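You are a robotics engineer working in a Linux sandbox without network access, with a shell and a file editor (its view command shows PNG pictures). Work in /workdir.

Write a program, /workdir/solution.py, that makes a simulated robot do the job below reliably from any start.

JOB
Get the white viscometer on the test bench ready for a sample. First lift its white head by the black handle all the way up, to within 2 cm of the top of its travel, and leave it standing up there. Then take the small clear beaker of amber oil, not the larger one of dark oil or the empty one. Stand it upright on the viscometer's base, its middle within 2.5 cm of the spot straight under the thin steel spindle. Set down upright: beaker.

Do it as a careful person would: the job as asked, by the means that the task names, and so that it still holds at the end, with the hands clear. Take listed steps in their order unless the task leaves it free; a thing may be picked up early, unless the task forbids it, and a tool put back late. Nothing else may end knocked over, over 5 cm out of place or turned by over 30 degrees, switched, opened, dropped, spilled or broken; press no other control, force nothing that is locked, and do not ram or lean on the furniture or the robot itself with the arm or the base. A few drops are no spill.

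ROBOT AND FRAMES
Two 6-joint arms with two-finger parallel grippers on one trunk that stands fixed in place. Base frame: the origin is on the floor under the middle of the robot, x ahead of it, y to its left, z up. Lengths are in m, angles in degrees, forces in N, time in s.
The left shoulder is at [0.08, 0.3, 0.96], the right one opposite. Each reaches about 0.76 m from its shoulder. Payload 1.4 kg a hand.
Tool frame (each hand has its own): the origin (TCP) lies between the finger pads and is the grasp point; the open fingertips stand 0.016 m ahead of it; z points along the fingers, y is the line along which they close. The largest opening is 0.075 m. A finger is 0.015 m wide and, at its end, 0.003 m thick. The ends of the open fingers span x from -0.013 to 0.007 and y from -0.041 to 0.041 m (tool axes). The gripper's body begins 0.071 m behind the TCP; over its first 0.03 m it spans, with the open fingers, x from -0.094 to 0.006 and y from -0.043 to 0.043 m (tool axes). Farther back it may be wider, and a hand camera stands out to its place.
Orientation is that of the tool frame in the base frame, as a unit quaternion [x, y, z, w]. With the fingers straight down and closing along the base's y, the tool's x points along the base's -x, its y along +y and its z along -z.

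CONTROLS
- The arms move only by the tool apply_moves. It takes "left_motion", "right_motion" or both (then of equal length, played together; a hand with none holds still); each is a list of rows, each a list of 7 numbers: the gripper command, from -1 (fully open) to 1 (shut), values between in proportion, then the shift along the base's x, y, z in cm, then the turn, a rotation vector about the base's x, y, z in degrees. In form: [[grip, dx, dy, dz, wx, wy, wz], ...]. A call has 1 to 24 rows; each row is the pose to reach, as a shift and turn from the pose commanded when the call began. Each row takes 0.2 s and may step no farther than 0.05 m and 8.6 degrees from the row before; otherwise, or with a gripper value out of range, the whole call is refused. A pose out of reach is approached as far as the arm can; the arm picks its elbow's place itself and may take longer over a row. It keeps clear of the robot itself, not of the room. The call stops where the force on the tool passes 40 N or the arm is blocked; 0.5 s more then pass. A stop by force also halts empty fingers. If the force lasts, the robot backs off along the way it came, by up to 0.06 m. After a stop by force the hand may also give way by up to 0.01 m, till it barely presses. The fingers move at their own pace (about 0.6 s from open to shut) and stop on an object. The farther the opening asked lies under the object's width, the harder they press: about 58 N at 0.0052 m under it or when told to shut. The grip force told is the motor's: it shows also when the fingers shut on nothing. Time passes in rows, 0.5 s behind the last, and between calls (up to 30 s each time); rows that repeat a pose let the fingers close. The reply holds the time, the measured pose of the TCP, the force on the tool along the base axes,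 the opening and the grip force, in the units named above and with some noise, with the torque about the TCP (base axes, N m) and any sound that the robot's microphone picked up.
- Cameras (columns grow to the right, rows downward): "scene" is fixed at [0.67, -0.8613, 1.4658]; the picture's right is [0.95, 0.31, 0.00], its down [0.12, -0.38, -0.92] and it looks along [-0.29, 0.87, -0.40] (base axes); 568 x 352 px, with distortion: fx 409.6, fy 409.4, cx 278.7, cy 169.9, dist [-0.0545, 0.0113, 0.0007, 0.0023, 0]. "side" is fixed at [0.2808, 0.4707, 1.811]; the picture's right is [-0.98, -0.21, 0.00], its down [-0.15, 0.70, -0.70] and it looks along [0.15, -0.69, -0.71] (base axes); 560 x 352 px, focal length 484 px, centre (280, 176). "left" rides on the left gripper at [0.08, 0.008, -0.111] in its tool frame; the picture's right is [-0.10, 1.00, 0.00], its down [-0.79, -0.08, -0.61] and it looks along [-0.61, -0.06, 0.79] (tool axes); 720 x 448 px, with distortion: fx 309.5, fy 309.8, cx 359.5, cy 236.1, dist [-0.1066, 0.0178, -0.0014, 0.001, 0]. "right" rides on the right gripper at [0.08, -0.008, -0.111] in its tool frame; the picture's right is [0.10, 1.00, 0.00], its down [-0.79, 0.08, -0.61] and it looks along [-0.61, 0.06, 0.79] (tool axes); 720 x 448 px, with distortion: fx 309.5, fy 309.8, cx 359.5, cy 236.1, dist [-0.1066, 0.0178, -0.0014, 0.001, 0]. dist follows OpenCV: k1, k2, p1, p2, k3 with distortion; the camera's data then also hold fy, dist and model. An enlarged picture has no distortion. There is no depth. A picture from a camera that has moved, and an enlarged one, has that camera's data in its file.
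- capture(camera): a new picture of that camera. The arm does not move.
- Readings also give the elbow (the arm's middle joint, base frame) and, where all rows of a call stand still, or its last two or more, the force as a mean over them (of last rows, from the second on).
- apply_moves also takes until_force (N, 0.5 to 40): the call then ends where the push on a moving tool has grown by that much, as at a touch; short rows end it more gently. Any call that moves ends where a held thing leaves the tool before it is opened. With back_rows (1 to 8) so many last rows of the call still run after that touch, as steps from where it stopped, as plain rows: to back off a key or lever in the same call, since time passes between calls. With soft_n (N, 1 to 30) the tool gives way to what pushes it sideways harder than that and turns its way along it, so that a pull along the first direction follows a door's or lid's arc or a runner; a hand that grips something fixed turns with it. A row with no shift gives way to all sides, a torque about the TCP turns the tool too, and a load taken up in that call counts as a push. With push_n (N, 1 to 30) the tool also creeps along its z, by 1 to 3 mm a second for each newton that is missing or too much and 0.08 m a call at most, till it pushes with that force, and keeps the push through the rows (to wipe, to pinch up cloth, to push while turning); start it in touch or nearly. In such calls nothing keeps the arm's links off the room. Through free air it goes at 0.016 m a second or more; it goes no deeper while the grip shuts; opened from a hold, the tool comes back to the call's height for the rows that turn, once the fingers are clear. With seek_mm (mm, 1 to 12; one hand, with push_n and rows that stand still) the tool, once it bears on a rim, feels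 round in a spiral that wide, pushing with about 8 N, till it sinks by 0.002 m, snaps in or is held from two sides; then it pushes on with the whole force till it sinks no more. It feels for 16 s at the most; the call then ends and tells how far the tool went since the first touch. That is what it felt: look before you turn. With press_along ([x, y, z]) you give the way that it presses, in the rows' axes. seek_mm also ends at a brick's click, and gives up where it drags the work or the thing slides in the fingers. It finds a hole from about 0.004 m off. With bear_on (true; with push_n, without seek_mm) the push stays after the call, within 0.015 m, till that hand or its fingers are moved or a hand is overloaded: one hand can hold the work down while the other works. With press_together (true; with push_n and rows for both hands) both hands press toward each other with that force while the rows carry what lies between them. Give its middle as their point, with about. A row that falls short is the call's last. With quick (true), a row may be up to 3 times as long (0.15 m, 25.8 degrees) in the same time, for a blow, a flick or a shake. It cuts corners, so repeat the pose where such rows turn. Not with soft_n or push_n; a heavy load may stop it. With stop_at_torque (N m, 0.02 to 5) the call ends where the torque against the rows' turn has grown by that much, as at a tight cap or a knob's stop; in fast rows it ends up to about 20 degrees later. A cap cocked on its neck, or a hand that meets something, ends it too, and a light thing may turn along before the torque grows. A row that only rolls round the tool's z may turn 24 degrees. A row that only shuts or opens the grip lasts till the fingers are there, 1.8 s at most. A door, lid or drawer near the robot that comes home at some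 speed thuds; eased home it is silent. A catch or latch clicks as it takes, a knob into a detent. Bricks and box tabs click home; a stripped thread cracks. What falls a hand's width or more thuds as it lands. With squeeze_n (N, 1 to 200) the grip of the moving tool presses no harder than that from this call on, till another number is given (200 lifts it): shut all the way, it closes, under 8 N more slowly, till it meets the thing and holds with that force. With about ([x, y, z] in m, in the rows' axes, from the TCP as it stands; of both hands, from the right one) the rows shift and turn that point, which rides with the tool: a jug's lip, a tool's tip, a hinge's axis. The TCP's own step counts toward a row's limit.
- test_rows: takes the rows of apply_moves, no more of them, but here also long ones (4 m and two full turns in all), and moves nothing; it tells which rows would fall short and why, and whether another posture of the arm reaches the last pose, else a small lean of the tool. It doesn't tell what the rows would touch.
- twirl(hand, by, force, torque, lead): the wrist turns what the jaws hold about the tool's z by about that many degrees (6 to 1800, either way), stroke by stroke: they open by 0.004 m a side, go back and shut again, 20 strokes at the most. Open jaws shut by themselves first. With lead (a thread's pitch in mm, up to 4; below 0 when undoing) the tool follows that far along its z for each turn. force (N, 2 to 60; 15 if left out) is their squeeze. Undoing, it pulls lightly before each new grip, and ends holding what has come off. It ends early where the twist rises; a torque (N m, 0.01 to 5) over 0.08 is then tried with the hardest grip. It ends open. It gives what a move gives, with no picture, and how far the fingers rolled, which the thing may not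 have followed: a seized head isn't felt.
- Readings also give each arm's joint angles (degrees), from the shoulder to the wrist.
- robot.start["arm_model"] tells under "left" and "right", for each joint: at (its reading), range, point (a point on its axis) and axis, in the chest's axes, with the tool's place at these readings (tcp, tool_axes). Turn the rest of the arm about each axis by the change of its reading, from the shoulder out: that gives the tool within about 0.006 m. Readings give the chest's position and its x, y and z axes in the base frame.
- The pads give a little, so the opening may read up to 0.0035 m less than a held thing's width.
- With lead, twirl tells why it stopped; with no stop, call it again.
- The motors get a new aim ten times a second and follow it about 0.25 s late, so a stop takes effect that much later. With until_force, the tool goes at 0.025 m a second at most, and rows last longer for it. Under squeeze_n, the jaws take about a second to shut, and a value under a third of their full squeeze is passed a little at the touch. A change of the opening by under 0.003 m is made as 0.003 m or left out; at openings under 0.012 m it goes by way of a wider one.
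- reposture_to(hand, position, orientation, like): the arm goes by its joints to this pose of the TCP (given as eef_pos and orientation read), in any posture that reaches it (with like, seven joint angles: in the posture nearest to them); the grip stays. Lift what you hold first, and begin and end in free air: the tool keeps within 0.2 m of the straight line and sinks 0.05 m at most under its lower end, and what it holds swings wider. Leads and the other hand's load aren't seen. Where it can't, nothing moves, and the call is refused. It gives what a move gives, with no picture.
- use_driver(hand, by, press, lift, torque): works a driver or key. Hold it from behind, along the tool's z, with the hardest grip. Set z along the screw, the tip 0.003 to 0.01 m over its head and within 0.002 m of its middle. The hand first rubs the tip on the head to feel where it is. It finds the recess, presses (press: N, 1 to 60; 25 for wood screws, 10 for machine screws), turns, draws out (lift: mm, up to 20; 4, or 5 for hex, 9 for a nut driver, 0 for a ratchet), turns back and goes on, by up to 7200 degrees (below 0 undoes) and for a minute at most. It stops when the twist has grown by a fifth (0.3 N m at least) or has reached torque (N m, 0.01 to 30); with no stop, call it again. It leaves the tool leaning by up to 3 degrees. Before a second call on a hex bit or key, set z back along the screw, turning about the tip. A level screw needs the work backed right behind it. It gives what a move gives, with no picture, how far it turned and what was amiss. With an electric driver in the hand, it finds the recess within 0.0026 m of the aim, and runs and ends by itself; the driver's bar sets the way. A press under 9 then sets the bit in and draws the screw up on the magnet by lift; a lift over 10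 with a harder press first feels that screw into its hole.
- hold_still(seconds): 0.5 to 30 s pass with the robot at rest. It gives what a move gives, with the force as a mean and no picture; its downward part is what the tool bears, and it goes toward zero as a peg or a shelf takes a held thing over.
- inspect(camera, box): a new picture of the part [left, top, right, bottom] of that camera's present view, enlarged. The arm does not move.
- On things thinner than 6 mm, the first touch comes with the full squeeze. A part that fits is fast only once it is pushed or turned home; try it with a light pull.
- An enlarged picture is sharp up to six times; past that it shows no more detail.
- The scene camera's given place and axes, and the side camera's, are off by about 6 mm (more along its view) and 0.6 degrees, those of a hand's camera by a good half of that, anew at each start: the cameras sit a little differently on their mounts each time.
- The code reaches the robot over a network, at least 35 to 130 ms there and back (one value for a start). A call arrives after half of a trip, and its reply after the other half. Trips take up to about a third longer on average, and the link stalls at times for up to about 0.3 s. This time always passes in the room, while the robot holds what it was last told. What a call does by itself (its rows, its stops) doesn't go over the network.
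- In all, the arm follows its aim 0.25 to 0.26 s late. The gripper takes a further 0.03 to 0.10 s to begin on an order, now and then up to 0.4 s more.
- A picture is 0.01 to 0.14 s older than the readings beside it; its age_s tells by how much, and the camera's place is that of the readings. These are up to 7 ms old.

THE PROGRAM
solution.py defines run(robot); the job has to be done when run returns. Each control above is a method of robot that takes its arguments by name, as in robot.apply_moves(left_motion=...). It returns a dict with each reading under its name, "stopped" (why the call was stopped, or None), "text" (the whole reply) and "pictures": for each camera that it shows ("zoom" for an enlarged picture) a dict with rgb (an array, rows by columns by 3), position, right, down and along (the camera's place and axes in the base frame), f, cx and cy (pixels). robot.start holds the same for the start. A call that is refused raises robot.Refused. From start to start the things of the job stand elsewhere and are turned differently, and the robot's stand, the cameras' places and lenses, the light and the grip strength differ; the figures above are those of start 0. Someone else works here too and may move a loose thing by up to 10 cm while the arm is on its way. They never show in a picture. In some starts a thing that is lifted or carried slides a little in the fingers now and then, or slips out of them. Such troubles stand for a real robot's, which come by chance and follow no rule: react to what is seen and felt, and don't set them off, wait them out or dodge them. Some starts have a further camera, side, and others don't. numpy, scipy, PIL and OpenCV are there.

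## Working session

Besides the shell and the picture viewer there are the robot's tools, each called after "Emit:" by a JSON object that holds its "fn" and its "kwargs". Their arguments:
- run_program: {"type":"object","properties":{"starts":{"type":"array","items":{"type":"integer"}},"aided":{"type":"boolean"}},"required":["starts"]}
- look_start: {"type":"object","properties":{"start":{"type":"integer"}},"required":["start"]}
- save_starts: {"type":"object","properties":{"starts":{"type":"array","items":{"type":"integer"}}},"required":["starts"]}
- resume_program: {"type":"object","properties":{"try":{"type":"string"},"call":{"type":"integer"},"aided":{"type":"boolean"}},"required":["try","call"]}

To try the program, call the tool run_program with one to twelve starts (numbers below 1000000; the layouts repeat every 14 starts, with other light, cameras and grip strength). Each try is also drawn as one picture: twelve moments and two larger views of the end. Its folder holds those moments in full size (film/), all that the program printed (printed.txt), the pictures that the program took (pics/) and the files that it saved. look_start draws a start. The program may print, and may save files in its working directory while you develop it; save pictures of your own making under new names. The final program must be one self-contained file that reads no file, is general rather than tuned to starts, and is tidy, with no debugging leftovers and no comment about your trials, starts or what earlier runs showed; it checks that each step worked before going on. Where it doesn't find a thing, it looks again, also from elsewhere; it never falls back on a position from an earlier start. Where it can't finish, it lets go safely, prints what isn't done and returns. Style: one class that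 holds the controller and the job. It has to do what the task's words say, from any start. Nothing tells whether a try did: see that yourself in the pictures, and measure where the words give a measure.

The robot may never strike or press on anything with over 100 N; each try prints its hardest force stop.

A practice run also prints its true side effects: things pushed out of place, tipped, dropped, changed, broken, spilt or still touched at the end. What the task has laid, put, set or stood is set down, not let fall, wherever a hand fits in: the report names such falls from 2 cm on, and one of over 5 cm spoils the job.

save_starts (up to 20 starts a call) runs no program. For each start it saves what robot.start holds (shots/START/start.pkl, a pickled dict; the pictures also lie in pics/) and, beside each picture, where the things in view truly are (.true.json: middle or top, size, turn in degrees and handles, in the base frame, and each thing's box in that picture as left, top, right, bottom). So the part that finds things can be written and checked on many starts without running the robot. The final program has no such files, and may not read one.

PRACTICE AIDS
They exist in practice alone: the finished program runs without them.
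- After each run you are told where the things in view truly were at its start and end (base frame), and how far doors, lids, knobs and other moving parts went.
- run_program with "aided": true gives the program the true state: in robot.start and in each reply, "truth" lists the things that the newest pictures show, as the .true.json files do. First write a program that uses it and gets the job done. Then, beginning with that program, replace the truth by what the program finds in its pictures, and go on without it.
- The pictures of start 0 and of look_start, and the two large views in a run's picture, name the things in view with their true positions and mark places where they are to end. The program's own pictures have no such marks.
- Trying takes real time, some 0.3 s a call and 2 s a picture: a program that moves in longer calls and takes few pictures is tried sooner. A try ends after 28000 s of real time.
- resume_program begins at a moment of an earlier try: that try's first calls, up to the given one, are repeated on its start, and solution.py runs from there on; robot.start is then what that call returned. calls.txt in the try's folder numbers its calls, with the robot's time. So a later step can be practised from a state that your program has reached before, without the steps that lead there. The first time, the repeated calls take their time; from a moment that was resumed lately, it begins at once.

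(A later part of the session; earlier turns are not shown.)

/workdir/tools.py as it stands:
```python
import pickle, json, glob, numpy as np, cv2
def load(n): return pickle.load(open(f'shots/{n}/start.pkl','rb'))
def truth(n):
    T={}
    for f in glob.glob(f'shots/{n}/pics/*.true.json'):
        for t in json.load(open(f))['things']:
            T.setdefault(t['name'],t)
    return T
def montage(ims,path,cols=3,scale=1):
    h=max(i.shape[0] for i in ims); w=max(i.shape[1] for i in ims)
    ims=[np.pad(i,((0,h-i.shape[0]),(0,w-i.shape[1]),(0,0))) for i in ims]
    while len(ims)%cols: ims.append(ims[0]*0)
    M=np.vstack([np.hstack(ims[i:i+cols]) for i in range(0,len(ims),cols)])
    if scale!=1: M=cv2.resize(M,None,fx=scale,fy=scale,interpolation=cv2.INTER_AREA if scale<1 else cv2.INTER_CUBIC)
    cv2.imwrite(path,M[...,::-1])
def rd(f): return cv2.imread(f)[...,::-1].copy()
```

Emit:
{"fn": "run_program", "kwargs": {"starts": [3], "aided": true}}

```text
start 3: the program ran to its end; ended at 51 s after 41 calls; force stops 0; side effects: none; picture: runs/003_start3/film.png
truly, at the start (base frame, m): viscometer head middle [0.723, 0.05, 1.05], slid to 0.105 (shut 0.0, open 0.105); fresh oil beaker middle [0.474, 0.14, 0.905], turned -41.0 degrees; viscometer pad top [0.69, 0.05, 0.876], turned 90.0 degrees; particle counter door middle [0.591, -0.328, 1.004], turned to 0.0 degrees (shut 0.0, open 110.0); empty beaker middle [0.553, -0.13, 0.905], turned -90.0 degrees; pressure switch middle [0.515, -0.188, 0.668], turned 149.0 degrees; pressure switch middle [0.516, -0.124, 0.668], turned 167.0 degrees; aluminium test block middle [0.503, -0.504, 0.676], turned -93.0 degrees; switches drawer middle [0.63, -0.155, 0.682], slid to 0.0 (shut 0.0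, open 0.384); stirring rod middle [0.5, -0.65, 0.864], turned -90.0 degrees; viscometer spindle middle [0.69, 0.05, 0.919], turned to 0.0 degrees (shut 0.0, open 360.0); viscometer button middle [0.66, -0.015, 0.884], slid to -0.0 (shut 0.0, open 0.005); sipper probe middle [0.69, -0.325, 1.17], slid to 0.0 (shut 0.0, open 0.155); bench scale middle [0.79, 0.45, 0.869], turned -90.0 degrees; gauge blocks drawer middle [0.63, -0.605, 0.682], slid to 0.0 (shut 0.0, open 0.384)
truly, at the end (base frame, m): viscometer head middle [0.723, 0.05, 1.05], slid to 0.105 (shut 0.0, open 0.105); fresh oil beaker middle [0.474, 0.14, 0.905], turned -41.0 degrees; viscometer pad top [0.69, 0.05, 0.876], turned 90.0 degrees; particle counter door middle [0.591, -0.328, 1.004], turned to 0.0 degrees (shut 0.0, open 110.0); empty beaker middle [0.553, -0.13, 0.905], turned -90.0 degrees; stirring rod middle [0.5, -0.65, 0.864], turned -90.0 degrees
truly, parts that move: viscometer head slides from 0 (shut) to 105 (open) mm: 105 at the start, 105 to 105 on the way, 105 at the end; particle counter door turns from 0 (shut) to 110 (open) degrees: 0 at the start, 0 to 0 on the way, 0 at the end; switches drawer slides from 0 (shut) to 384 (open) mm: 0 at the start, 0 to 0 on the way, 0 at the end; viscometer spindle turns from 0 (shut) to 360 (open) degrees: 0 at the start, 0 to 0 on the way, 0 at the end; viscometer button slides from 0 (shut) to 5 (open) mm: -0 at the start, -0 to -0 on the way, -0 at the end; sipper probe slides from 0 (shut) to 155 (open) mm: 0 at the start, 0 to 0 on the way, 0 at the end; gauge blocks drawer slides from 0 (shut) to 384 (open) mm: 0 at the start, 0 to 0 on the way, 0 at the end; bench scale tare button slides from 0 (shut) to 2 (open) mm: -0 at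 the start, -0 to -0 on the way, -0 at the end
0, 120.6, -17.0, 90.1, 0.1] w 0.075
left at [0.527  0.0932 1.0239] err mm [  0.3   2.3 -26.1] deg [-0.6  0.   0.2] F [2.3, -0.1, 0.6] q [31.1, 14.9, 0.0, 131.4, -51.5, 97.1, -88.9] w 0.075
left at [0.5075 0.0995 1.0324] err mm [ -1.    0.4 -37.6] deg [0.5 0.3 0. ] F [-0.3, -0.5, -3.2] q [24.2, 2.8, 0.0, 120.5, -17.9, 90.1, -0.3] w 0.075
left at [0.5253 0.0907 1.0251] err mm [ -1.4  -0.2 -24.9] deg [ 0.2 -0.4 -0.3] F [0.0, 0.0, 1.8] q [16.8, 14.7, 0.0, 131.3, -51.2, 82.5, 89.0] w 0.075
left at [0.4806 0.1111 1.064 ] err mm [ -0.5  -0.2 -36. ] deg [-0.2  0.6 -0. ] F [-2.1, 1.9, -4.2] q [24.0, -2.8, 0.0, 112.0, 4.2, 89.7, 0.4] w 0.075
left at [0.2783 0.3299 1.0987] err mm [ -1.7  -0.1 -31.3] deg [-0.1 -0.5  0.3] F [-2.5, -0.8, -3.4] q [-8.5, -13.7, 0.0, 88.3, 85.1, 87.1, -7.7] w 0.075
left at [0.278  0.3302 1.0988] err mm [ -2.    0.2 -31.2] deg [-0.  -0.5  0.2] F [-1.3, -1.8, -4.5] q [-8.5, -13.7, 0.0, 88.3, 85.1, 87.1, -7.8] w 0.075
right at [ 0.4389 -0.1149  1.0742] err mm [-32.6 -43.5 -25.8] deg [ 0.3 -0.5 -5.2] F [-6.5, -2.0, -4.2] q [26.2, 33.3, 0.0, 38.4, 87.8, 90.9, 2.2] w 0.075
right at [ 0.4835 -0.092   1.0173] err mm [-31.7 -44.9 -32.7] deg [ 0.3  0.7 -5.3] F [-0.7, -0.2, -0.8] q [26.1, 28.4, 0.0, 62.7, 59.4, 90.6, 2.4] w 0.075
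right at [ 0.4395 -0.1125  1.023 ] err mm [-32.  -41.1 -27. ] deg [ 2.1  1.  -4.3] F [5.0, 4.1, 2.5] q [25.7, -1.0, 0.0, 107.8, 23.1, 89.1, 2.4] w 0.075
right at [ 0.4646 -0.099   1.0207] err mm [-33.1 -42.2 -29.3] deg [ 2.7  1.9 -3.4] F [3.6, 3.1, 2.1] q [25.7, -3.1, 0.0, 122.2, -5.7, 88.8, 3.1] w 0.075
right at [ 0.48   -0.0605  1.0389] err mm [-36.3 -46.7 -31.1] deg [ 3.1  2.4 -3. ] F [-4.7, -4.2, -2.0] q [28.9, 0.8, 0.0, 121.0, -16.3, 88.8, 3.7] w 0.075
right at [ 0.5    -0.0435  1.0278] err mm [-33.3 -40.4 -22.2] deg [ 2.7  3.1 -0.2] F [-0.7, 0.5, 3.1] q [22.1, 14.1, 0.0, 130.5, -48.3, 79.9, 92.9] w 0.075
right at [ 0.4839 -0.0573  1.0351] err mm [-32.4 -43.5 -34.9] deg [ 3.4  2.7 -2.9] F [-2.7, -2.1, -3.9] q [29.0, 2.3, 0.0, 120.5, -17.2, 88.6, 4.0] w 0.075
right at [ 0.4997 -0.0449  1.0274] err mm [-33.6 -41.8 -22.6] deg [ 4.9  0.9 -0.3] F [-1.2, -1.3, 2.7] q [36.5, 14.1, 0.0, 132.6, -53.5, 94.3, -85.1] w 0.075
right at [ 0.4581 -0.0708  1.0655] err mm [-32.8 -41.1 -34.5] deg [ 2.6  1.9 -3.1] F [-1.6, 0.7, -4.6] q [29.3, -3.3, 0.0, 112.2, 4.4, 89.0, 3.1] w 0.075
right at [ 0.247  -0.3718  1.1003] err mm [-33.  -41.8 -29.7] deg [-0.1 -0.4 -4.8] F [-2.2, 2.9, -5.9] q [-22.4, -17.1, 0.0, 90.1, 87.4, 84.0, -16.6] w 0.075
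```

```bash
cd /workdir; cut -c1-400 runs/003_start3/printed.txt | head -70; python -c "
from tools import *
L=pickle.load(open('runs/003_start3/log.pkl','rb'))
print([(l['tag'],l['cam']) for l in L])
montage([l['pic']['rgb'] for l in L if l['tag']!='survey' or l['cam']!='scene'][:10],'pics/m.png',2)
"
```

```text
left at [0.3976 0.2979 1.0114] err mm [ -0.3   0.5 -28.6] deg [-0.  -0.5  0. ] F [-6.1, 0.3, -3.4] q [0.2, 25.2, 0.0, 66.4, 87.7, 89.5, -0.4] w 0.075
right at [ 0.3955 -0.3001  1.0083] err mm [ -1.2  -0.4 -31.7] deg [0. 0. 0.] F [-8.3, -0.2, -4.4] q [0.3, 25.1, 0.0, 67.3, 87.6, 90.4, -0.2] w 0.075
time: 1.6
left_eef_pos: [0.3976, 0.2979, 1.0114]
left_orientation: [0.005, 1.0, -0.004, 0.006]
left_force: [-6.1, 0.3, -3.4]
left_wrist_torque: [0.02, -0.04, 0.06]
left_gripper_width: 0.075
left_grip_force: 0.0
left_joint angles: [0.2, 25.2, 0.0, 66.4, 87.7, 89.5, -0.4]
left_elbow: [0.1918, 0.2999, 1.199]
left hand out of reach, approached as far as the arm can: row 5 (row 5: joint 4 at its end (1 is at the shoulder); short by 0.03 m and 0.0 degrees)
right_eef_pos: [0.3955, -0.3001, 1.0083]
right_orientation: [-0.004, 1.0, -0.004, 0.0]
right_force: [-8.3, -0.2, -4.4]
right_wrist_torque: [0.01, -0.04, -0.02]
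right_gripper_width: 0.075
right_grip_force: 0.1
right_joint angles: [0.3, 25.1, 0.0, 67.3, 87.6, 90.4, -0.2]
right_elbow: [0.192, -0.2989, 1.1992]
right hand out of reach, approached as far as the arm can: row 5 (row 5: joint 4 at its end (1 is at the shoulder); short by 0.031 m and 0.0 degrees)
left joints allow a turn about the tool's z of: [120.0, -120.0]
right joints allow a turn about the tool's z of: [120.0, -120.0]
chest position: [0.0, 0.0001, 0.9601]
chest axes: [[1.0, 0.0, 0.0], [0.0, 1.0, 0.0], [0.0, 0.0, 1.0]] []
left at [0.3182 0.1498 1.0953] err mm [ -1.8  -0.2 -34.7] deg [ 0.2  0.9 -0.3] F [0.2, 0.9, -3.2] q [30.0, 3.5, 0.0, 73.6, 83.8, 89.7, -0.2] w 0.075
right at [ 0.3187 -0.1487  1.0943] err mm [ -1.3   1.3 -35.7] deg [-0.1  1.   0.2] F [-2.4, -1.9, -5.4] q [30.1, 3.6, 0.0, 73.7, 83.6, 89.5, 0.0] w 0.075
taken dict_keys(['stopped', 'text', 'taken', 'truth', 'pictures'])
right at [ 0.283  -0.33    1.0995] err mm [  3.    0.  -30.5] deg [-0.4 -0.2 -0.4] F [2.1, 0.3, 1.3] q [-7.9, -12.5, 0.0, 87.2, 85.2, 87.7, -7.2] w 0.075
left at [0.4555 0.1408 1.0718] err mm [ -2.1  -1.4 -28.2] deg [-0.6 -0.9 -0.6] F [-9.7, 3.3, -7.0] q [21.8, 33.8, 0.0, 38.3, 87.0, 89.7, -0.3] w 0.075
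left at [0.5027 0.1222 1.0158] err mm [ -1.4  -1.6 -34.2] deg [ 0.3  0.7 -0.4] F [7.8, -3.0, 4.3] q [21.9, 30.1, 0.0, 60.2, 60.4, 89.9, -0.1] w 0.075
left at [0.4579 0.1418 1.0188] err mm [  0.3  -0.4 -31.2] deg [0.3 0.2 0. ] F [4.9, -2.3, 2.8] q [21.8, 0.3, 0.0, 107.1, 22.8, 90.2, -0.1] w 0.075
left at [0.4849 0.1317 1.0187] err mm [ -0.6   0.6 -31.3] deg [0.2 0.1 0.2] F [3.3, -2.1, -0.8] q [21.7, -1.9, 0.0, 121.7, -6.6, 90.3, -0.1] w 0.075
left at [0.5054 0.1029 1.0386] err mm [ -3.1   3.8 -31.4] deg [0.1 0.3 0.4] F [-0.6, 0.2, 1.2] q [23.9, 1.6, 0.0, 120.6, -17.0, 90.1, 0.1] w 0.075
left at [0.527  0.0932 1.0239] err mm [  0.3   2.3 -26.1] deg [-0.6  0.   0.2] F [2.3, -0.1, 0.6] q [31.1, 14.9, 0.0, 131.4, -51.5, 97.1, -88.9] w 0.075
left at [0.5075 0.0995 1.0324] err mm [ -1.    0.4 -37.6] deg [0.5 0.3 0. ] F [-0.3, -0.5, -3.2] q [24.2, 2.8, 0.0, 120.5, -17.9, 90.1, -0.3] w 0.075
left at [0.5253 0.0907 1.0251] err mm [ -1.4  -0.2 -24.9] deg [ 0.2 -0.4 -0.3] F [0.0, 0.0, 1.8] q [16.8, 14.7, 0.0, 131.3, -51.2, 82.5, 89.0] w 0.075
left at [0.4806 0.1111 1.064 ] err mm [ -0.5  -0.2 -36. ] deg [-0.2  0.6 -0. ] F [-2.1, 1.9, -4.2] q [24.0, -2.8, 0.0, 112.0, 4.2, 89.7, 0.4] w 0.075
left at [0.2783 0.3299 1.0987] err mm [ -1.7  -0.1 -31.3] deg [-0.1 -0.5  0.3] F [-2.5, -0.8, -3.4] q [-8.5, -13.7, 0.0, 88.3, 85.1, 87.1, -7.7] w 0.075
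left at [0.278  0.3302 1.0988] err mm [ -2.    0.2 -31.2] deg [-0.  -0.5  0.2] F [-1.3, -1.8, -4.5] q [-8.5, -13.7, 0.0, 88.3, 85.1, 87.1, -7.8] w 0.075
right at [ 0.4389 -0.1149  1.0742] err mm [-32.6 -43.5 -25.8] deg [ 0.3 -0.5 -5.2] F [-6.5, -2.0, -4.2] q [26.2, 33.3, 0.0, 38.4, 87.8, 90.9, 2.2] w 0.075
right at [ 0.4835 -0.092   1.0173] err mm [-31.7 -44.9 -32.7] deg [ 0.3  0.7 -5.3] F [-0.7, -0.2, -0.8] q [26.1, 28.4, 0.0, 62.7, 59.4, 90.6, 2.4] w 0.075
right at [ 0.4395 -0.1125  1.023 ] err mm [-32.  -41.1 -27. ] deg [ 2.1  1.  -4.3] F [5.0, 4.1, 2.5] q [25.7, -1.0, 0.0, 107.8, 23.1, 89.1, 2.4] w 0.075
right at [ 0.4646 -0.099   1.0207] err mm [-33.1 -42.2 -29.3] deg [ 2.7  1.9 -3.4] F [3.6, 3.1, 2.1] q [25.7, -3.1, 0.0, 122.2, -5.7, 88.8, 3.1] w 0.075
right at [ 0.48   -0.0605  1.0389] err mm [-36.3 -46.7 -31.1] deg [ 3.1  2.4 -3. ] F [-4.7, -4.2, -2.0] q [28.9, 0.8, 0.0, 121.0, -16.3, 88.8, 3.7] w 0.075
right at [ 0.5    -0.0435  1.0278] err mm [-33.3 -40.4 -22.2] deg [ 2.7  3.1 -0.2] F [-0.7, 0.5, 3.1] q [22.1, 14.1, 0.0, 130.5, -48.3, 79.9, 92.9] w 0.075
right at [ 0.4839 -0.0573  1.0351] err mm [-32.4 -43.5 -34.9] deg [ 3.4  2.7 -2.9] F [-2.7, -2.1, -3.9] q [29.0, 2.3, 0.0, 120.5, -17.2, 88.6, 4.0] w 0.075
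right at [ 0.4997 -0.0449  1.0274] err mm [-33.6 -41.8 -22.6] deg [ 4.9  0.9 -0.3] F [-1.2, -1.3, 2.7] q [36.5, 14.1, 0.0, 132.6, -53.5, 94.3, -85.1] w 0.075
right at [ 0.4581 -0.0708  1.0655] err mm [-32.8 -41.1 -34.5] deg [ 2.6  1.9 -3.1] F [-1.6, 0.7, -4.6] q [29.3, -3.3, 0.0, 112.2, 4.4, 89.0, 3.1] w 0.075
right at [ 0.247  -0.3718  1.1003] err mm [-33.  -41.8 -29.7] deg [-0.1 -0.4 -4.8] F [-2.2, 2.9, -5.9] q [-22.4, -17.1, 0.0, 90.1, 87.4, 84.0, -16.6] w 0.075
[('survey', 'left'), ('survey', 'right'), ('survey', 'scene'), ('v0.25,1.1,20', 'left'), ('v0.2,1.05,30', 'left'), ('v0.25,1.05,50', 'left'), ('v0.22,1.05,67', 'left'), ('hand', 'scene'), ('handle90', 'left'), ('handle-90', 'left'), ('v0.25,1.1,20', 'right'), ('v0.2,1.05,30', 'right'), ('v0.25,1.05,50', 'right'), ('v0.22,1.05,67', 'right'), ('hand', 'scene'), ('handle90', 'right'), ('handle-90', 'right')]
```

View /workdir/pics/m.png

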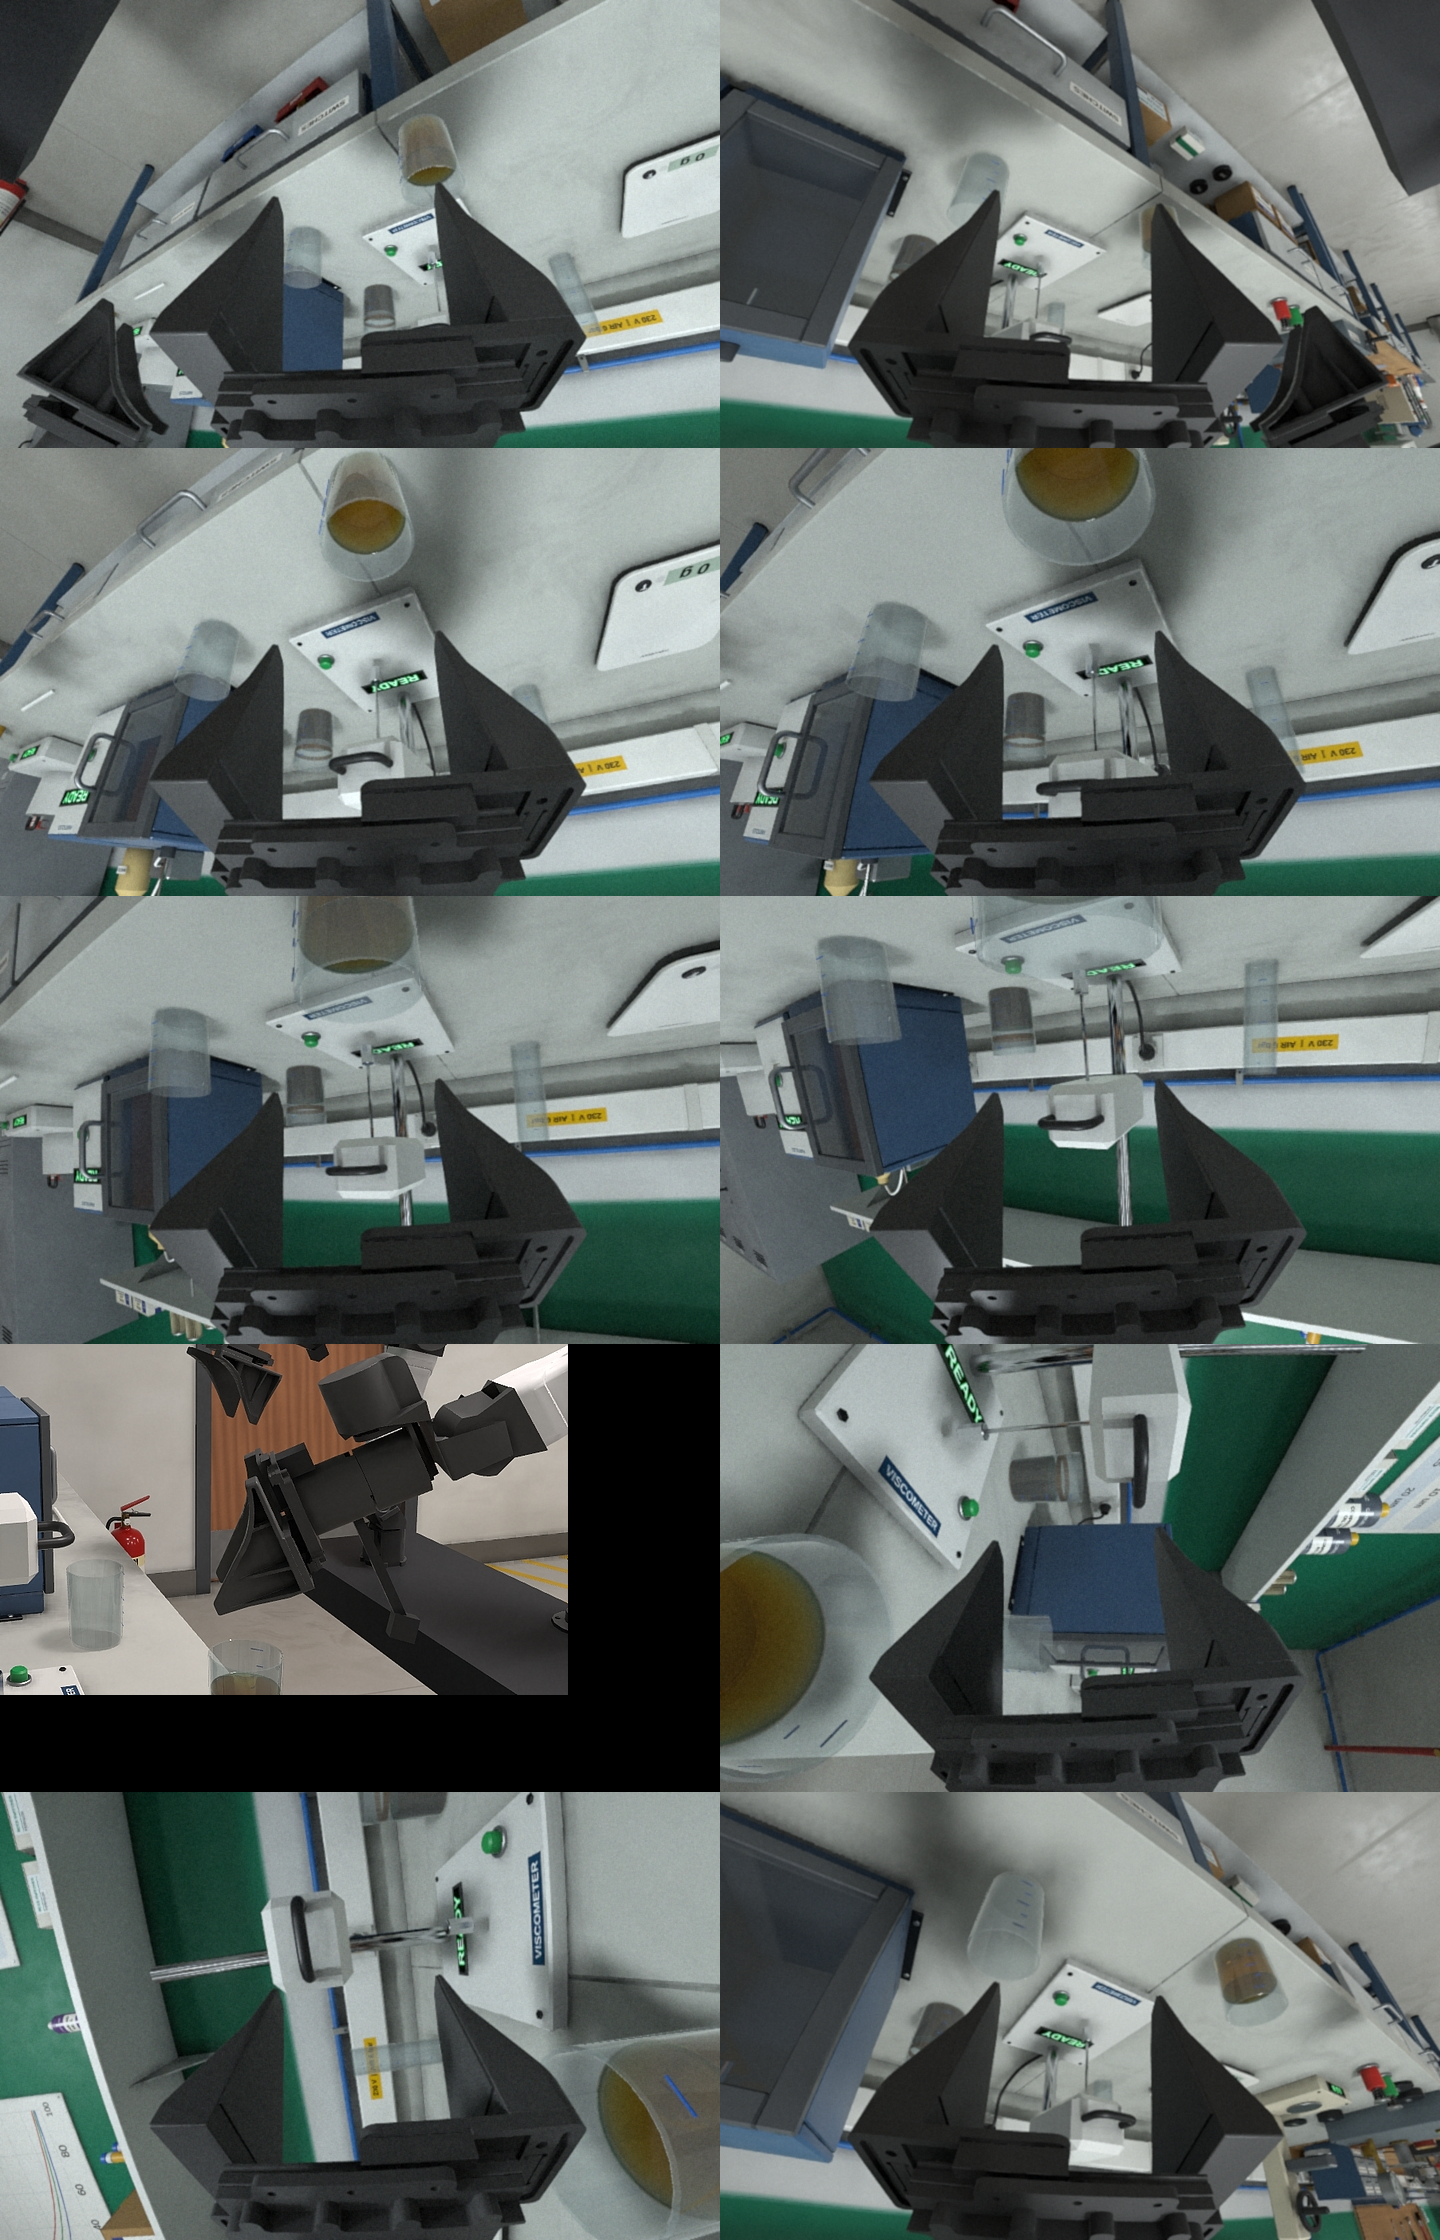

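```bash
cd /workdir; python -c "
from tools import *
from scipy.spatial.transform import Rotation as Rot
for n in range(14):
    s=load(n)
    for h in ('left','right'):
        p=s['pictures'][h];R=Rot.from_quat(s[h+'_orientation']).inv()
        print(n,h,R.apply(p['position']-s[h+'_eef_pos']).round(4),R.apply(p['along']).round(3),p['f'],p['cx'],p['cy'],p['dist'][:2]) if h=='left' or n<2 else 0
L=pickle.load(open('runs/003_start3/log.pkl','rb'))
a=L[9]['pic']['rgb'][:260,250:600];b=L[8]['pic']['rgb'][:260,130:480];c=L[15]['pic']['rgb'][:260,130:480];d=L[16]['pic']['rgb'][:260,250:600]
montage([a,b,c,d],'pics/m.png',2,2.2)
"
```

```text
0 left [ 0.0806  0.0079 -0.112 ] [-0.609 -0.059  0.791] 309.5 359.5 236.1 [-0.1066  0.0178]
0 right [ 0.0802 -0.008  -0.1109] [-0.607  0.06   0.792] 309.5 359.5 236.1 [-0.1066  0.0178]
1 left [ 0.0801  0.008  -0.1122] [-0.609 -0.059  0.791] 309.5 359.5 236.1 [-0.1066  0.0178]
1 right [ 0.0807 -0.0076 -0.1112] [-0.609  0.059  0.791] 309.5 359.5 236.1 [-0.1066  0.0178]
2 left [ 0.0806  0.0081 -0.1123] [-0.61  -0.059  0.79 ] 309.5 359.5 236.1 [-0.1066  0.0178]
3 left [ 0.0802  0.0077 -0.112 ] [-0.61  -0.061  0.79 ] 309.5 359.5 236.1 [-0.1066  0.0178]
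4 left [ 0.0801  0.0077 -0.1123] [-0.609 -0.06   0.791] 309.5 359.5 236.1 [-0.1066  0.0178]
5 left [ 0.0816  0.0085 -0.1111] [-0.609 -0.062  0.791] 309.5 359.5 236.1 [-0.1066  0.0178]
6 left [ 0.0799  0.0079 -0.112 ] [-0.61 -0.06  0.79] 309.5 359.5 236.1 [-0.1066  0.0178]
7 left [ 0.08    0.0077 -0.112 ] [-0.61 -0.06  0.79] 309.5 359.5 236.1 [-0.1066  0.0178]
8 left [ 0.0803  0.0082 -0.1118] [-0.61  -0.059  0.79 ] 309.5 359.5 236.1 [-0.1066  0.0178]
9 left [ 0.0805  0.0078 -0.1121] [-0.61  -0.061  0.79 ] 309.5 359.5 236.1 [-0.1066  0.0178]
10 left [ 0.0801  0.0076 -0.1119] [-0.61  -0.059  0.79 ] 309.5 359.5 236.1 [-0.1066  0.0178]
11 left [ 0.0806  0.0082 -0.1118] [-0.609 -0.061  0.79 ] 309.5 359.5 236.1 [-0.1066  0.0178]
12 left [ 0.0801  0.0079 -0.1122] [-0.609 -0.061  0.791] 309.5 359.5 236.1 [-0.1066  0.0178]
13 left [ 0.0802  0.0083 -0.112 ] [-0.61  -0.058  0.79 ] 309.5 359.5 236.1 [-0.1066  0.0178]
```

View /workdir/pics/m.png

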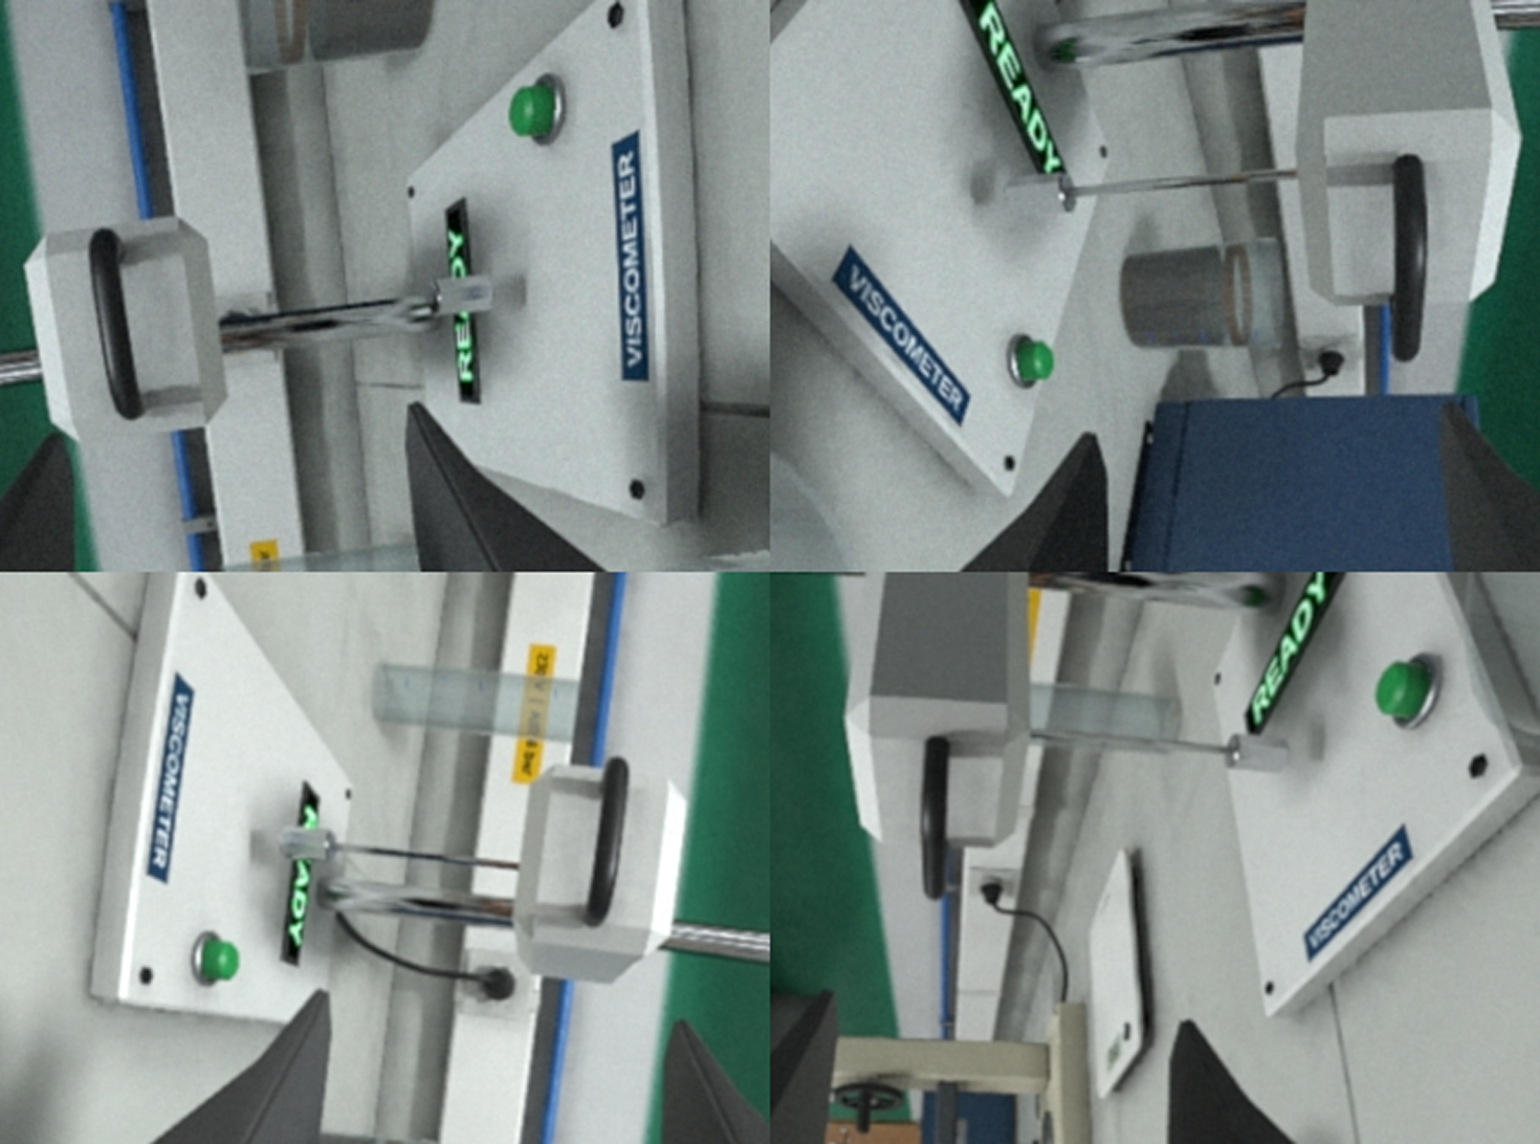

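```bash
cd /workdir; cat > ba1.py <<'E'
from tools import *
from scipy.optimize import least_squares
from scipy.spatial.transform import Rotation as Rot
L=pickle.load(open('runs/003_start3/log.pkl','rb'))
obs={9:(0,250,dict(sFR=(615,15),sFL=(637,489),sBR=(411,191),btn=(533,111),lFR=(639,130),lBR=(612,146),lFL=(648,379),lBL=(622,380),dFR=(466,197),dBR=(446,211),dFL=(480,403),dBL=(458,401),bobt=(437,297),bobb=(488,293),h=(113,322),pFL=(662,525),pBR=(407,180))),
8:(1,130,dict(sFR=(1009,463),sBR=(1103,151),btn=(1036,359),lBL=(850,246),lFL=(833,279),lBR=(970,402),lFR=(958,425),bobt=(1066,191),h=(1412,262),pFR=(1010,494))),
15:(2,130,dict(sFL=(200,588),sFR=(146,974),sBL=(348,794),btn=(220,960),lFL=(177,674),lBL=(194,688),lFR=(147,876),lBR=(167,882),dFL=(303,781),dBL=(319,796),dFR=(281,961),dBR=(298,966),bobt=(329,846),bobb=(282,841),h=(611,838),pFR=(125,1002))),
16:(3,250,dict(sFR=(1479,765),sFL=(1269,988),sBL=(1217,679),btn=(1402,688),lBR=(1404,825),lFR=(1413,858),lBL=(1305,936),lFL=(1309,960),bobt=(1235,751),bobb=(1285,754),h=(934,826),pFL=(1268,1013),pFR=(1520,776)))}
m0=dict(sf=-.079,sb=.149,sy=.079,lf=-.084,lb=-.068,ly=.038,df=.062,db=.089,dy=.055,dz=.002,bz=.01,bt=.055,bb=.03,hx=-.072,pf=-.09,pb=.16,py=.09,sz=.001)
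K=list(m0)
def model(m):
    P={}
    for s,n in((1,'L'),(-1,'R')):
        P['sF'+n]=(m['sf'],s*m['sy'],m['sz']);P['sB'+n]=(m['sb'],s*m['sy'],m['sz'])
        P['lF'+n]=(m['lf'],s*m['ly'],.0003);P['lB'+n]=(m['lb'],s*m['ly'],.0003)
        P['dF'+n]=(m['df'],s*m['dy'],m['dz']);P['dB'+n]=(m['db'],s*m['dy'],m['dz'])
        P['pF'+n]=(m['pf'],s*m['py'],0);P['pB'+n]=(m['pb'],s*m['py'],0)
    P['btn']=(-.03,-.065,m['bz']);P['bobt']=(0,0,m['bt']);P['bobb']=(0,0,m['bb']);P['h']=(m['hx'],0,.174)
    return P
def res(x):
    P=model(dict(zip(K,x)));r=list((x[:len(K)]-list(m0.values()))/.004);o=len(K)
    for j,(i,(tile,ox,pts)) in enumerate(obs.items()):
        p=L[i]['pic'];d=x[o+6*j:o+6*j+6];dR=Rot.from_rotvec(d[:3]).as_matrix();R=dR@np.array([p['right'],p['down'],p['along']]).T
        tcp=np.array(L[i]['read'][L[i]['cam']+'_eef_pos']);pos=tcp+d[3:]+dR@(p['position']-tcp)
        r+=list(d[:3]/.1)+list(d[3:]/.02)
        for n,uv in pts.items():
            q=R.T@(np.array(P[n])+[.69,.05,.876]-pos)
            u=np.array(uv)/2.2-[350*(tile%2)-ox,260*(tile//2)]-.5
            pp=cv2.projectPoints(q[None],np.zeros(3),np.zeros(3),np.array([[p['f'],0,p['cx']],[0,p['fy'],p['cy']],[0,0,1]]),p['dist'])[0].ravel()
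            r+=list((pp-u)/(.6 if n not in('h',) else 1.5))
    return np.array(r)
s=least_squares(res,np.r_[list(m0.values()),np.zeros(24)]);print(np.sqrt((s.fun**2).mean()))
print({k:round(float(v),4) for k,v in zip(K,s.x)})
for i,d in zip(obs,s.x[-24:].reshape(4,6)):
    R=Rot.from_quat(L[i]['read'][L[i]['cam']+'_orientation'])
    print(L[i]['cam'],L[i]['tag'],np.degrees(d[:3]).round(1),'tool',R.inv().apply(np.degrees(d[:3])).round(1),(d[3:]*1000).round(1),'tool',R.inv().apply(d[3:]*1000).round(1))
E
python ba1.py
```

```text
0.9826595416911352
{'sf': -0.0781, 'sb': 0.1454, 'sy': 0.0776, 'lf': -0.0844, 'lb': -0.0705, 'ly': 0.0393, 'df': 0.06, 'db': 0.0895, 'dy': 0.0533, 'dz': 0.001, 'bz': 0.0077, 'bt': 0.0419, 'bb': 0.0179, 'hx': -0.0543, 'pf': -0.0903, 'pb': 0.1572, 'py': 0.088, 'sz': 0.0011}
left handle-90 [-0.3  1.5 -0.8] tool [-1.3  0.9 -0.8] [ 0.3  6.4 -8.6] tool [-5.9  8.8 -1.7]
left handle90 [ 0.2  1.3 -1. ] tool [ 1.3 -1.  -0.3] [-0.5 -0.  -7.7] tool [-0.2 -7.7  0.2]
right handle90 [-2.5 -2.   2.1] tool [-0.3  1.8 -3.4] [-5.5 -0.  -2.7] tool [ 2.7 -3.4 -4.3]
right handle-90 [-3.1 -1.4  1.9] tool [-0.6 -1.7 -3.4] [-1.9  1.4  2.7] tool [-2.4 -2.4 -1. ]
```

```bash
cd /workdir; cat > vis.py <<'E'
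import numpy as np, cv2
from scipy.optimize import least_squares
from scipy.spatial.transform import Rotation as Rot
M=dict(sf=-.078,sb=.148,sy=.078,lf=-.0845,lb=-.070,ly=.039,df=.061,db=.0895,dy=.054,dz=.0015,bz=.014,br=.009,hx=-.072,hy=.025,hr=.005,hf=-.04,hc=.01,hz=.174)
def ring(x,y,zs,r,n=16):
    a=np.linspace(0,2*np.pi,n,endpoint=False)
    return np.array([[x+r*np.cos(t),y+r*np.sin(t),z] for z in zs for t in a])
def slab(x0,x1,y,z): return np.array([[x0,-y,z],[x1,-y,z],[x1,y,z],[x0,y,z]])
BALL=np.array([[np.cos(e)*np.cos(a),np.cos(e)*np.sin(a),np.sin(e)] for e in np.radians([-90,-60,-30,0,30,60,90]) for a in np.radians(np.arange(0,360,30))])
def landmarks(m,lift=0):
    L={}
    for s,n in((1,'L'),(-1,'R')):
        for k,x in(('F',m['sf']),('B',m['sb'])): L['s'+k+n]=('dark',[ring(x,s*m['sy'],(0,.002),.0035)],(x,s*m['sy'],.001),.008)
        L['l'+n]=('dark',[slab(m['lf'],m['lb'],m['ly'],.0003)],((m['lf']+m['lb'])/2,s*(m['ly']-.004),0),.013)
        L['d'+n]=('dark',[slab(m['df'],m['db'],m['dy'],m['dz'])],((m['df']+m['db'])/2,s*(m['dy']-.006),0),.02)
    L['btn']=('green',[ring(-.03,-.065,(.004,m['bz']),m['br'])],(-.03,-.065,.009),.016)
    c=m['hc'];half=[(m['hf'],m['hy'])]+[(m['hx']+c-c*np.sin(t),m['hy']-c+c*np.cos(t)) for t in np.radians([0,30,60,90])]
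    path=np.array([(x,y,m['hz']+lift) for x,y in half]+[(x,-y,m['hz']+lift) for x,y in half[::-1]])
    L['h']=('dark',[np.vstack([a+m['hr']*BALL,b+m['hr']*BALL]) for a,b in zip(path,path[1:])],(m['hx'],0,m['hz']+lift),None)
    return L
class View:
    def __init__(s,p):
        s.rgb=p['rgb'];s.pos=np.array(p['position'],float);s.R=Rot.from_matrix(np.array([p['right'],p['down'],p['along']]).T).as_matrix()
        s.f=np.array([p['f'],p.get('fy',p['f'])]);s.c=np.array([p['cx'],p['cy']])-OFF;s.dist=np.array(p.get('dist',np.zeros(5)),float)
        im=s.rgb.astype(np.float32)+4
        lum=im.mean(2);grey=(np.ptp(im,axis=2)<.25*lum)&(lum>np.percentile(lum,50))&(im.max(2)<250)
        im/=np.median(im[grey]/lum[grey,None],axis=0)*np.median(lum[grey])
        s.im=im;r,g,b=cv2.GaussianBlur(im,(0,0),.8).transpose(2,0,1)
        s.maps={'dark':-cv2.morphologyEx(im[...,0],cv2.MORPH_OPEN,np.ones((3,3))),'green':g-np.maximum(r,b),'blue':np.minimum(b-r,2*(b-g))}
    def project(s,P,pose=None):
        pos,R=pose or (s.pos,s.R)
        q=(np.asarray(P)-pos)@R;x,y=(q[...,i]/np.maximum(q[...,2],1e-3) for i in(0,1));r2=x*x+y*y
        k1,k2,p1,p2,k3=s.dist;k=1+r2*(k1+r2*(k2+r2*k3))
        return np.stack([x*k+2*p1*x*y+p2*(r2+2*x*x),y*k+p1*(r2+2*y*y)+2*p2*x*y],-1)*s.f+s.c
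    def rays(s,uv):
        xy=cv2.undistortPoints(((np.reshape(uv,(-1,1,2))-s.c)/s.f).astype(float),np.eye(3),s.dist).reshape(-1,2)
        return np.c_[xy,np.ones(len(xy))]@s.R.T
    def on_plane(s,uv,z):
        d=s.rays(uv);return s.pos+d*((z-s.pos[2])/np.minimum(d[:,2],-1e-6))[:,None]
    def match(s,mark,place,pose,reach):
        ch,parts,anchor,rad=mark
        uv=s.project(place(np.array(anchor)),pose);H,W=s.rgb.shape[:2]
        if not(0<uv[0]<W and 0<uv[1]<H): return None
        polys=[s.project(place(p),pose) for p in parts]
        if rad is None: area=np.vstack(polys)
        else: area=s.project(place(ring(anchor[0],anchor[1],(0,2*anchor[2]),rad)),pose)
        lo=np.maximum(np.floor(area.min(0)).astype(int)-4,0);hi=np.minimum(np.ceil(area.max(0)).astype(int)+5,[W,H])
        def draw(ps):
            t=np.zeros(((hi-lo)[::-1])*4,np.uint8)
            for p in ps: cv2.fillConvexPoly(t,cv2.convexHull(np.round(((p-lo+.5)*4-.5)*16).astype(np.int32)),255,shift=4)
            return cv2.resize(t,tuple(hi-lo),interpolation=cv2.INTER_AREA).astype(np.float32)/255
        T=draw(polys)
        mask=cv2.dilate((T>0).astype(np.uint8),np.ones((7,7))) if rad is None else cv2.dilate((draw([area])>0).astype(np.uint8),np.ones((3,3)))
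        T=cv2.GaussianBlur(T,(0,0),.8)
        if T[mask>0].std()<.02: return None
        I=cv2.copyMakeBorder(s.maps[ch],reach,reach,reach,reach,cv2.BORDER_REPLICATE)[lo[1]:hi[1]+2*reach,lo[0]:hi[0]+2*reach]
        C=np.nan_to_num(cv2.matchTemplate(I,T,cv2.TM_CCOEFF_NORMED,mask=mask.astype(np.float32)),posinf=0,neginf=0)
        j,i=np.unravel_index(C.argmax(),C.shape)
        if not(0<i<2*reach and 0<j<2*reach): return None
        sub=lambda a,b,c:(a-c)/(2*(a-2*b+c)-1e-9)
        return uv+[i-reach+sub(*C[j,i-1:i+2]),j-reach+sub(*C[j-1:j+2,i])],C[j,i]
OFF=.5
def track(v,place,pivot,x0,marks,reaches=(8,4,3),minncc=.65):
    def pose(x):
        dR=Rot.from_rotvec(x[:3]).as_matrix();return pivot+x[3:]+dR@(v.pos-pivot),dR@v.R
    x=x0
    for reach in reaches:
        found={k:v.match(mk,place,pose(x),reach) for k,mk in marks.items()}
        found={k:f for k,f in found.items() if f and f[1]>minncc}
        if len(found)<3: return x,found,None,pose(x)
        P=np.array([place(np.array(marks[k][2])) for k in found]);U=np.array([f[0] for f in found.values()])
        sol=least_squares(lambda x:np.r_[(v.project(P,pose(x))-U).ravel()/.7,x[:3]/.1,x[3:]/.04],x,loss='soft_l1',x_scale=.01);x=sol.x
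    return x,found,v.project(P,pose(x))-U,pose(x)
def draw(v,place,pose,marks,found):
    im=cv2.resize(v.rgb,None,fx=2,fy=2,interpolation=cv2.INTER_CUBIC)
    for k,mk in marks.items():
        for p in mk[1]:
            uv=v.project(place(p),pose)
            if np.abs(uv).max()<3000: cv2.polylines(im,[cv2.convexHull(((uv*2+.5)*16).astype(np.int32))],True,(255,0,0) if k in found else (255,0,255),1,cv2.LINE_AA,shift=4)
    return im
E
cat > t1.py <<'E'
from tools import *
from vis import *
L=pickle.load(open('runs/003_start3/log.pkl','rb'))
place=lambda P:P+[.69,.05,.876]
marks=landmarks(M);ims=[]
for l in L:
    if l['cam']=='scene':continue
    v=View(l['pic']);tcp=np.array(l['read'][l['cam']+'_eef_pos'])
    x0=np.r_[np.radians([0,1.4,-.9]),0,.003,-.008] if l['cam']=='left' else np.r_[np.radians([-2.8,-1.7,2]),-.003,0,0]
    x,found,r,pose=track(v,place,tcp,x0,marks)
    print(l['cam'],l['tag'],np.degrees(x[:3]).round(1),(x[3:]*1000).round(1),{k:round(float(f[1]),2) for k,f in found.items()},None if r is None else np.abs(r).max(1).round(1))
    im=draw(v,place,pose,marks,found);u=(v.project(place(np.array([0,0,.08])),pose)*2).astype(int)
    im=np.pad(im,((300,300),(300,300),(0,0)))[u[1]+50:u[1]+550,u[0]+20:u[0]+580];ims.append(im)
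montage([ims[i] for i in(2,4,6,7,8,12)],'pics/m.png',3)
E
python t1.py
```

```text
left survey [0.1 1.  0.9] [ 4.9 -4.7 -5.9] {'sBL': 0.7, 'sFR': 0.86, 'sBR': 0.85, 'lR': 0.95, 'dR': 0.91, 'btn': 0.96} [0.2 0.2 0.2 0.3 0.4 0.5]
right survey [-2.8 -1.7  2. ] [-3.  0.  0.] {} None
left v0.25,1.1,20 [-0.5  1.2  0.6] [ 0.1 -0.   0.5] {'sFL': 0.95, 'lL': 0.9, 'dL': 0.89, 'sFR': 0.9, 'sBR': 0.86, 'lR': 0.93, 'dR': 0.88, 'btn': 0.96, 'h': 0.85} [0.2 0.7 0.1 0.1 0.3 0.4 0.4 0.5 0. ]
left v0.2,1.05,30 [-0.6  1.6  0.3] [ 0.3  1.4 -1. ] {'sFL': 0.96, 'lL': 0.94, 'sFR': 0.92, 'sBR': 0.87, 'lR': 0.92, 'dR': 0.85, 'btn': 0.97, 'h': 0.69} [0.2 0.9 0.3 0.2 0.4 0.4 0.4 0.1]
left v0.25,1.05,50 [-0.2  1.4 -0.1] [-1.7  0.7 -1.7] {'sFL': 0.95, 'sBL': 0.8, 'lL': 0.96, 'dL': 0.9, 'sFR': 0.92, 'lR': 0.92, 'btn': 0.97, 'h': 0.86} [0.3 0.4 0.8 0.2 0.1 0.9 0.3 0.2]
left v0.22,1.05,67 [-0.1  1.4 -0.6] [-2.3  1.8 -3. ] {'sFL': 0.95, 'sBL': 0.88, 'lL': 0.92, 'dL': 0.88, 'sFR': 0.85, 'lR': 0.93, 'btn': 0.95, 'h': 0.78} [0.3 0.4 0.8 0.2 0.3 1.2 0.4 0.3]
left handle90 [ 0.8  1.2 -0.7] [-1.7 -0.5 -6.7] {'sFL': 0.96, 'lL': 0.88, 'sFR': 0.94, 'sBR': 0.92, 'lR': 0.9, 'btn': 0.96, 'h': 0.84} [0.6 1.1 0.2 0.3 0.2 0.6 0.2]
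left handle-90 [-0.3  1.2 -1.1] [-0.7  6.7 -8.1] {'sFL': 0.87, 'lL': 0.88, 'dL': 0.84, 'sFR': 0.95, 'sBR': 0.91, 'lR': 0.88, 'dR': 0.87, 'btn': 0.97, 'h': 0.84} [0.4 2.  0.5 0.6 0.7 1.4 0.1 0.5 0.4]
right v0.25,1.1,20 [-2.8 -1.7  2. ] [-3.  0.  0.] {'h': 0.89} None
right v0.2,1.05,30 [-0.8 -0.   2.6] [-2.6  1.7  1.4] {'sFL': 0.89, 'sBL': 0.81, 'lL': 0.94, 'dL': 0.78, 'sFR': 0.94, 'lR': 0.95, 'dR': 0.91, 'btn': 0.96, 'h': 0.91} [0.4 0.7 0.4 2.3 0.4 0.6 0.2 0.5 0.1]
right v0.25,1.05,50 [-1.8 -0.6  2.8] [-4.4  2.5  2.3] {'sFL': 0.92, 'lL': 0.97, 'sFR': 0.94, 'sBR': 0.79, 'lR': 0.95, 'dR': 0.94, 'btn': 0.97, 'h': 0.82} [0.3 0.7 0.4 0.5 0.5 0.2 0.4 0.4]
right v0.22,1.05,67 [-2.3 -1.2  2.4] [-4.9  1.2  0.1] {'sFL': 0.92, 'lL': 0.96, 'dL': 0.79, 'sFR': 0.96, 'sBR': 0.84, 'lR': 0.93, 'dR': 0.93, 'btn': 0.97, 'h': 0.81} [0.3 0.5 2.1 0.3 0.9 0.7 0.5 0.5 0.4]
right handle90 [-2.9 -2.   2. ] [-7.1  1.3 -1.5] {'sFL': 0.96, 'sBL': 0.85, 'lL': 0.93, 'dL': 0.86, 'sFR': 0.97, 'lR': 0.9, 'dR': 0.88, 'btn': 0.97, 'h': 0.87} [0.3 0.7 1.3 0.8 0.3 1.2 0.1 0.4 0. ]
right handle-90 [-3.3 -2.2  1.3] [-4.7  2.4  1.8] {'sFL': 0.9, 'sBL': 0.86, 'lL': 0.93, 'dL': 0.7, 'sFR': 0.96, 'lR': 0.9, 'btn': 0.95, 'h': 0.82} [0.5 0.7 0.2 0.7 0.3 1.3 0.7 0.3]
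```

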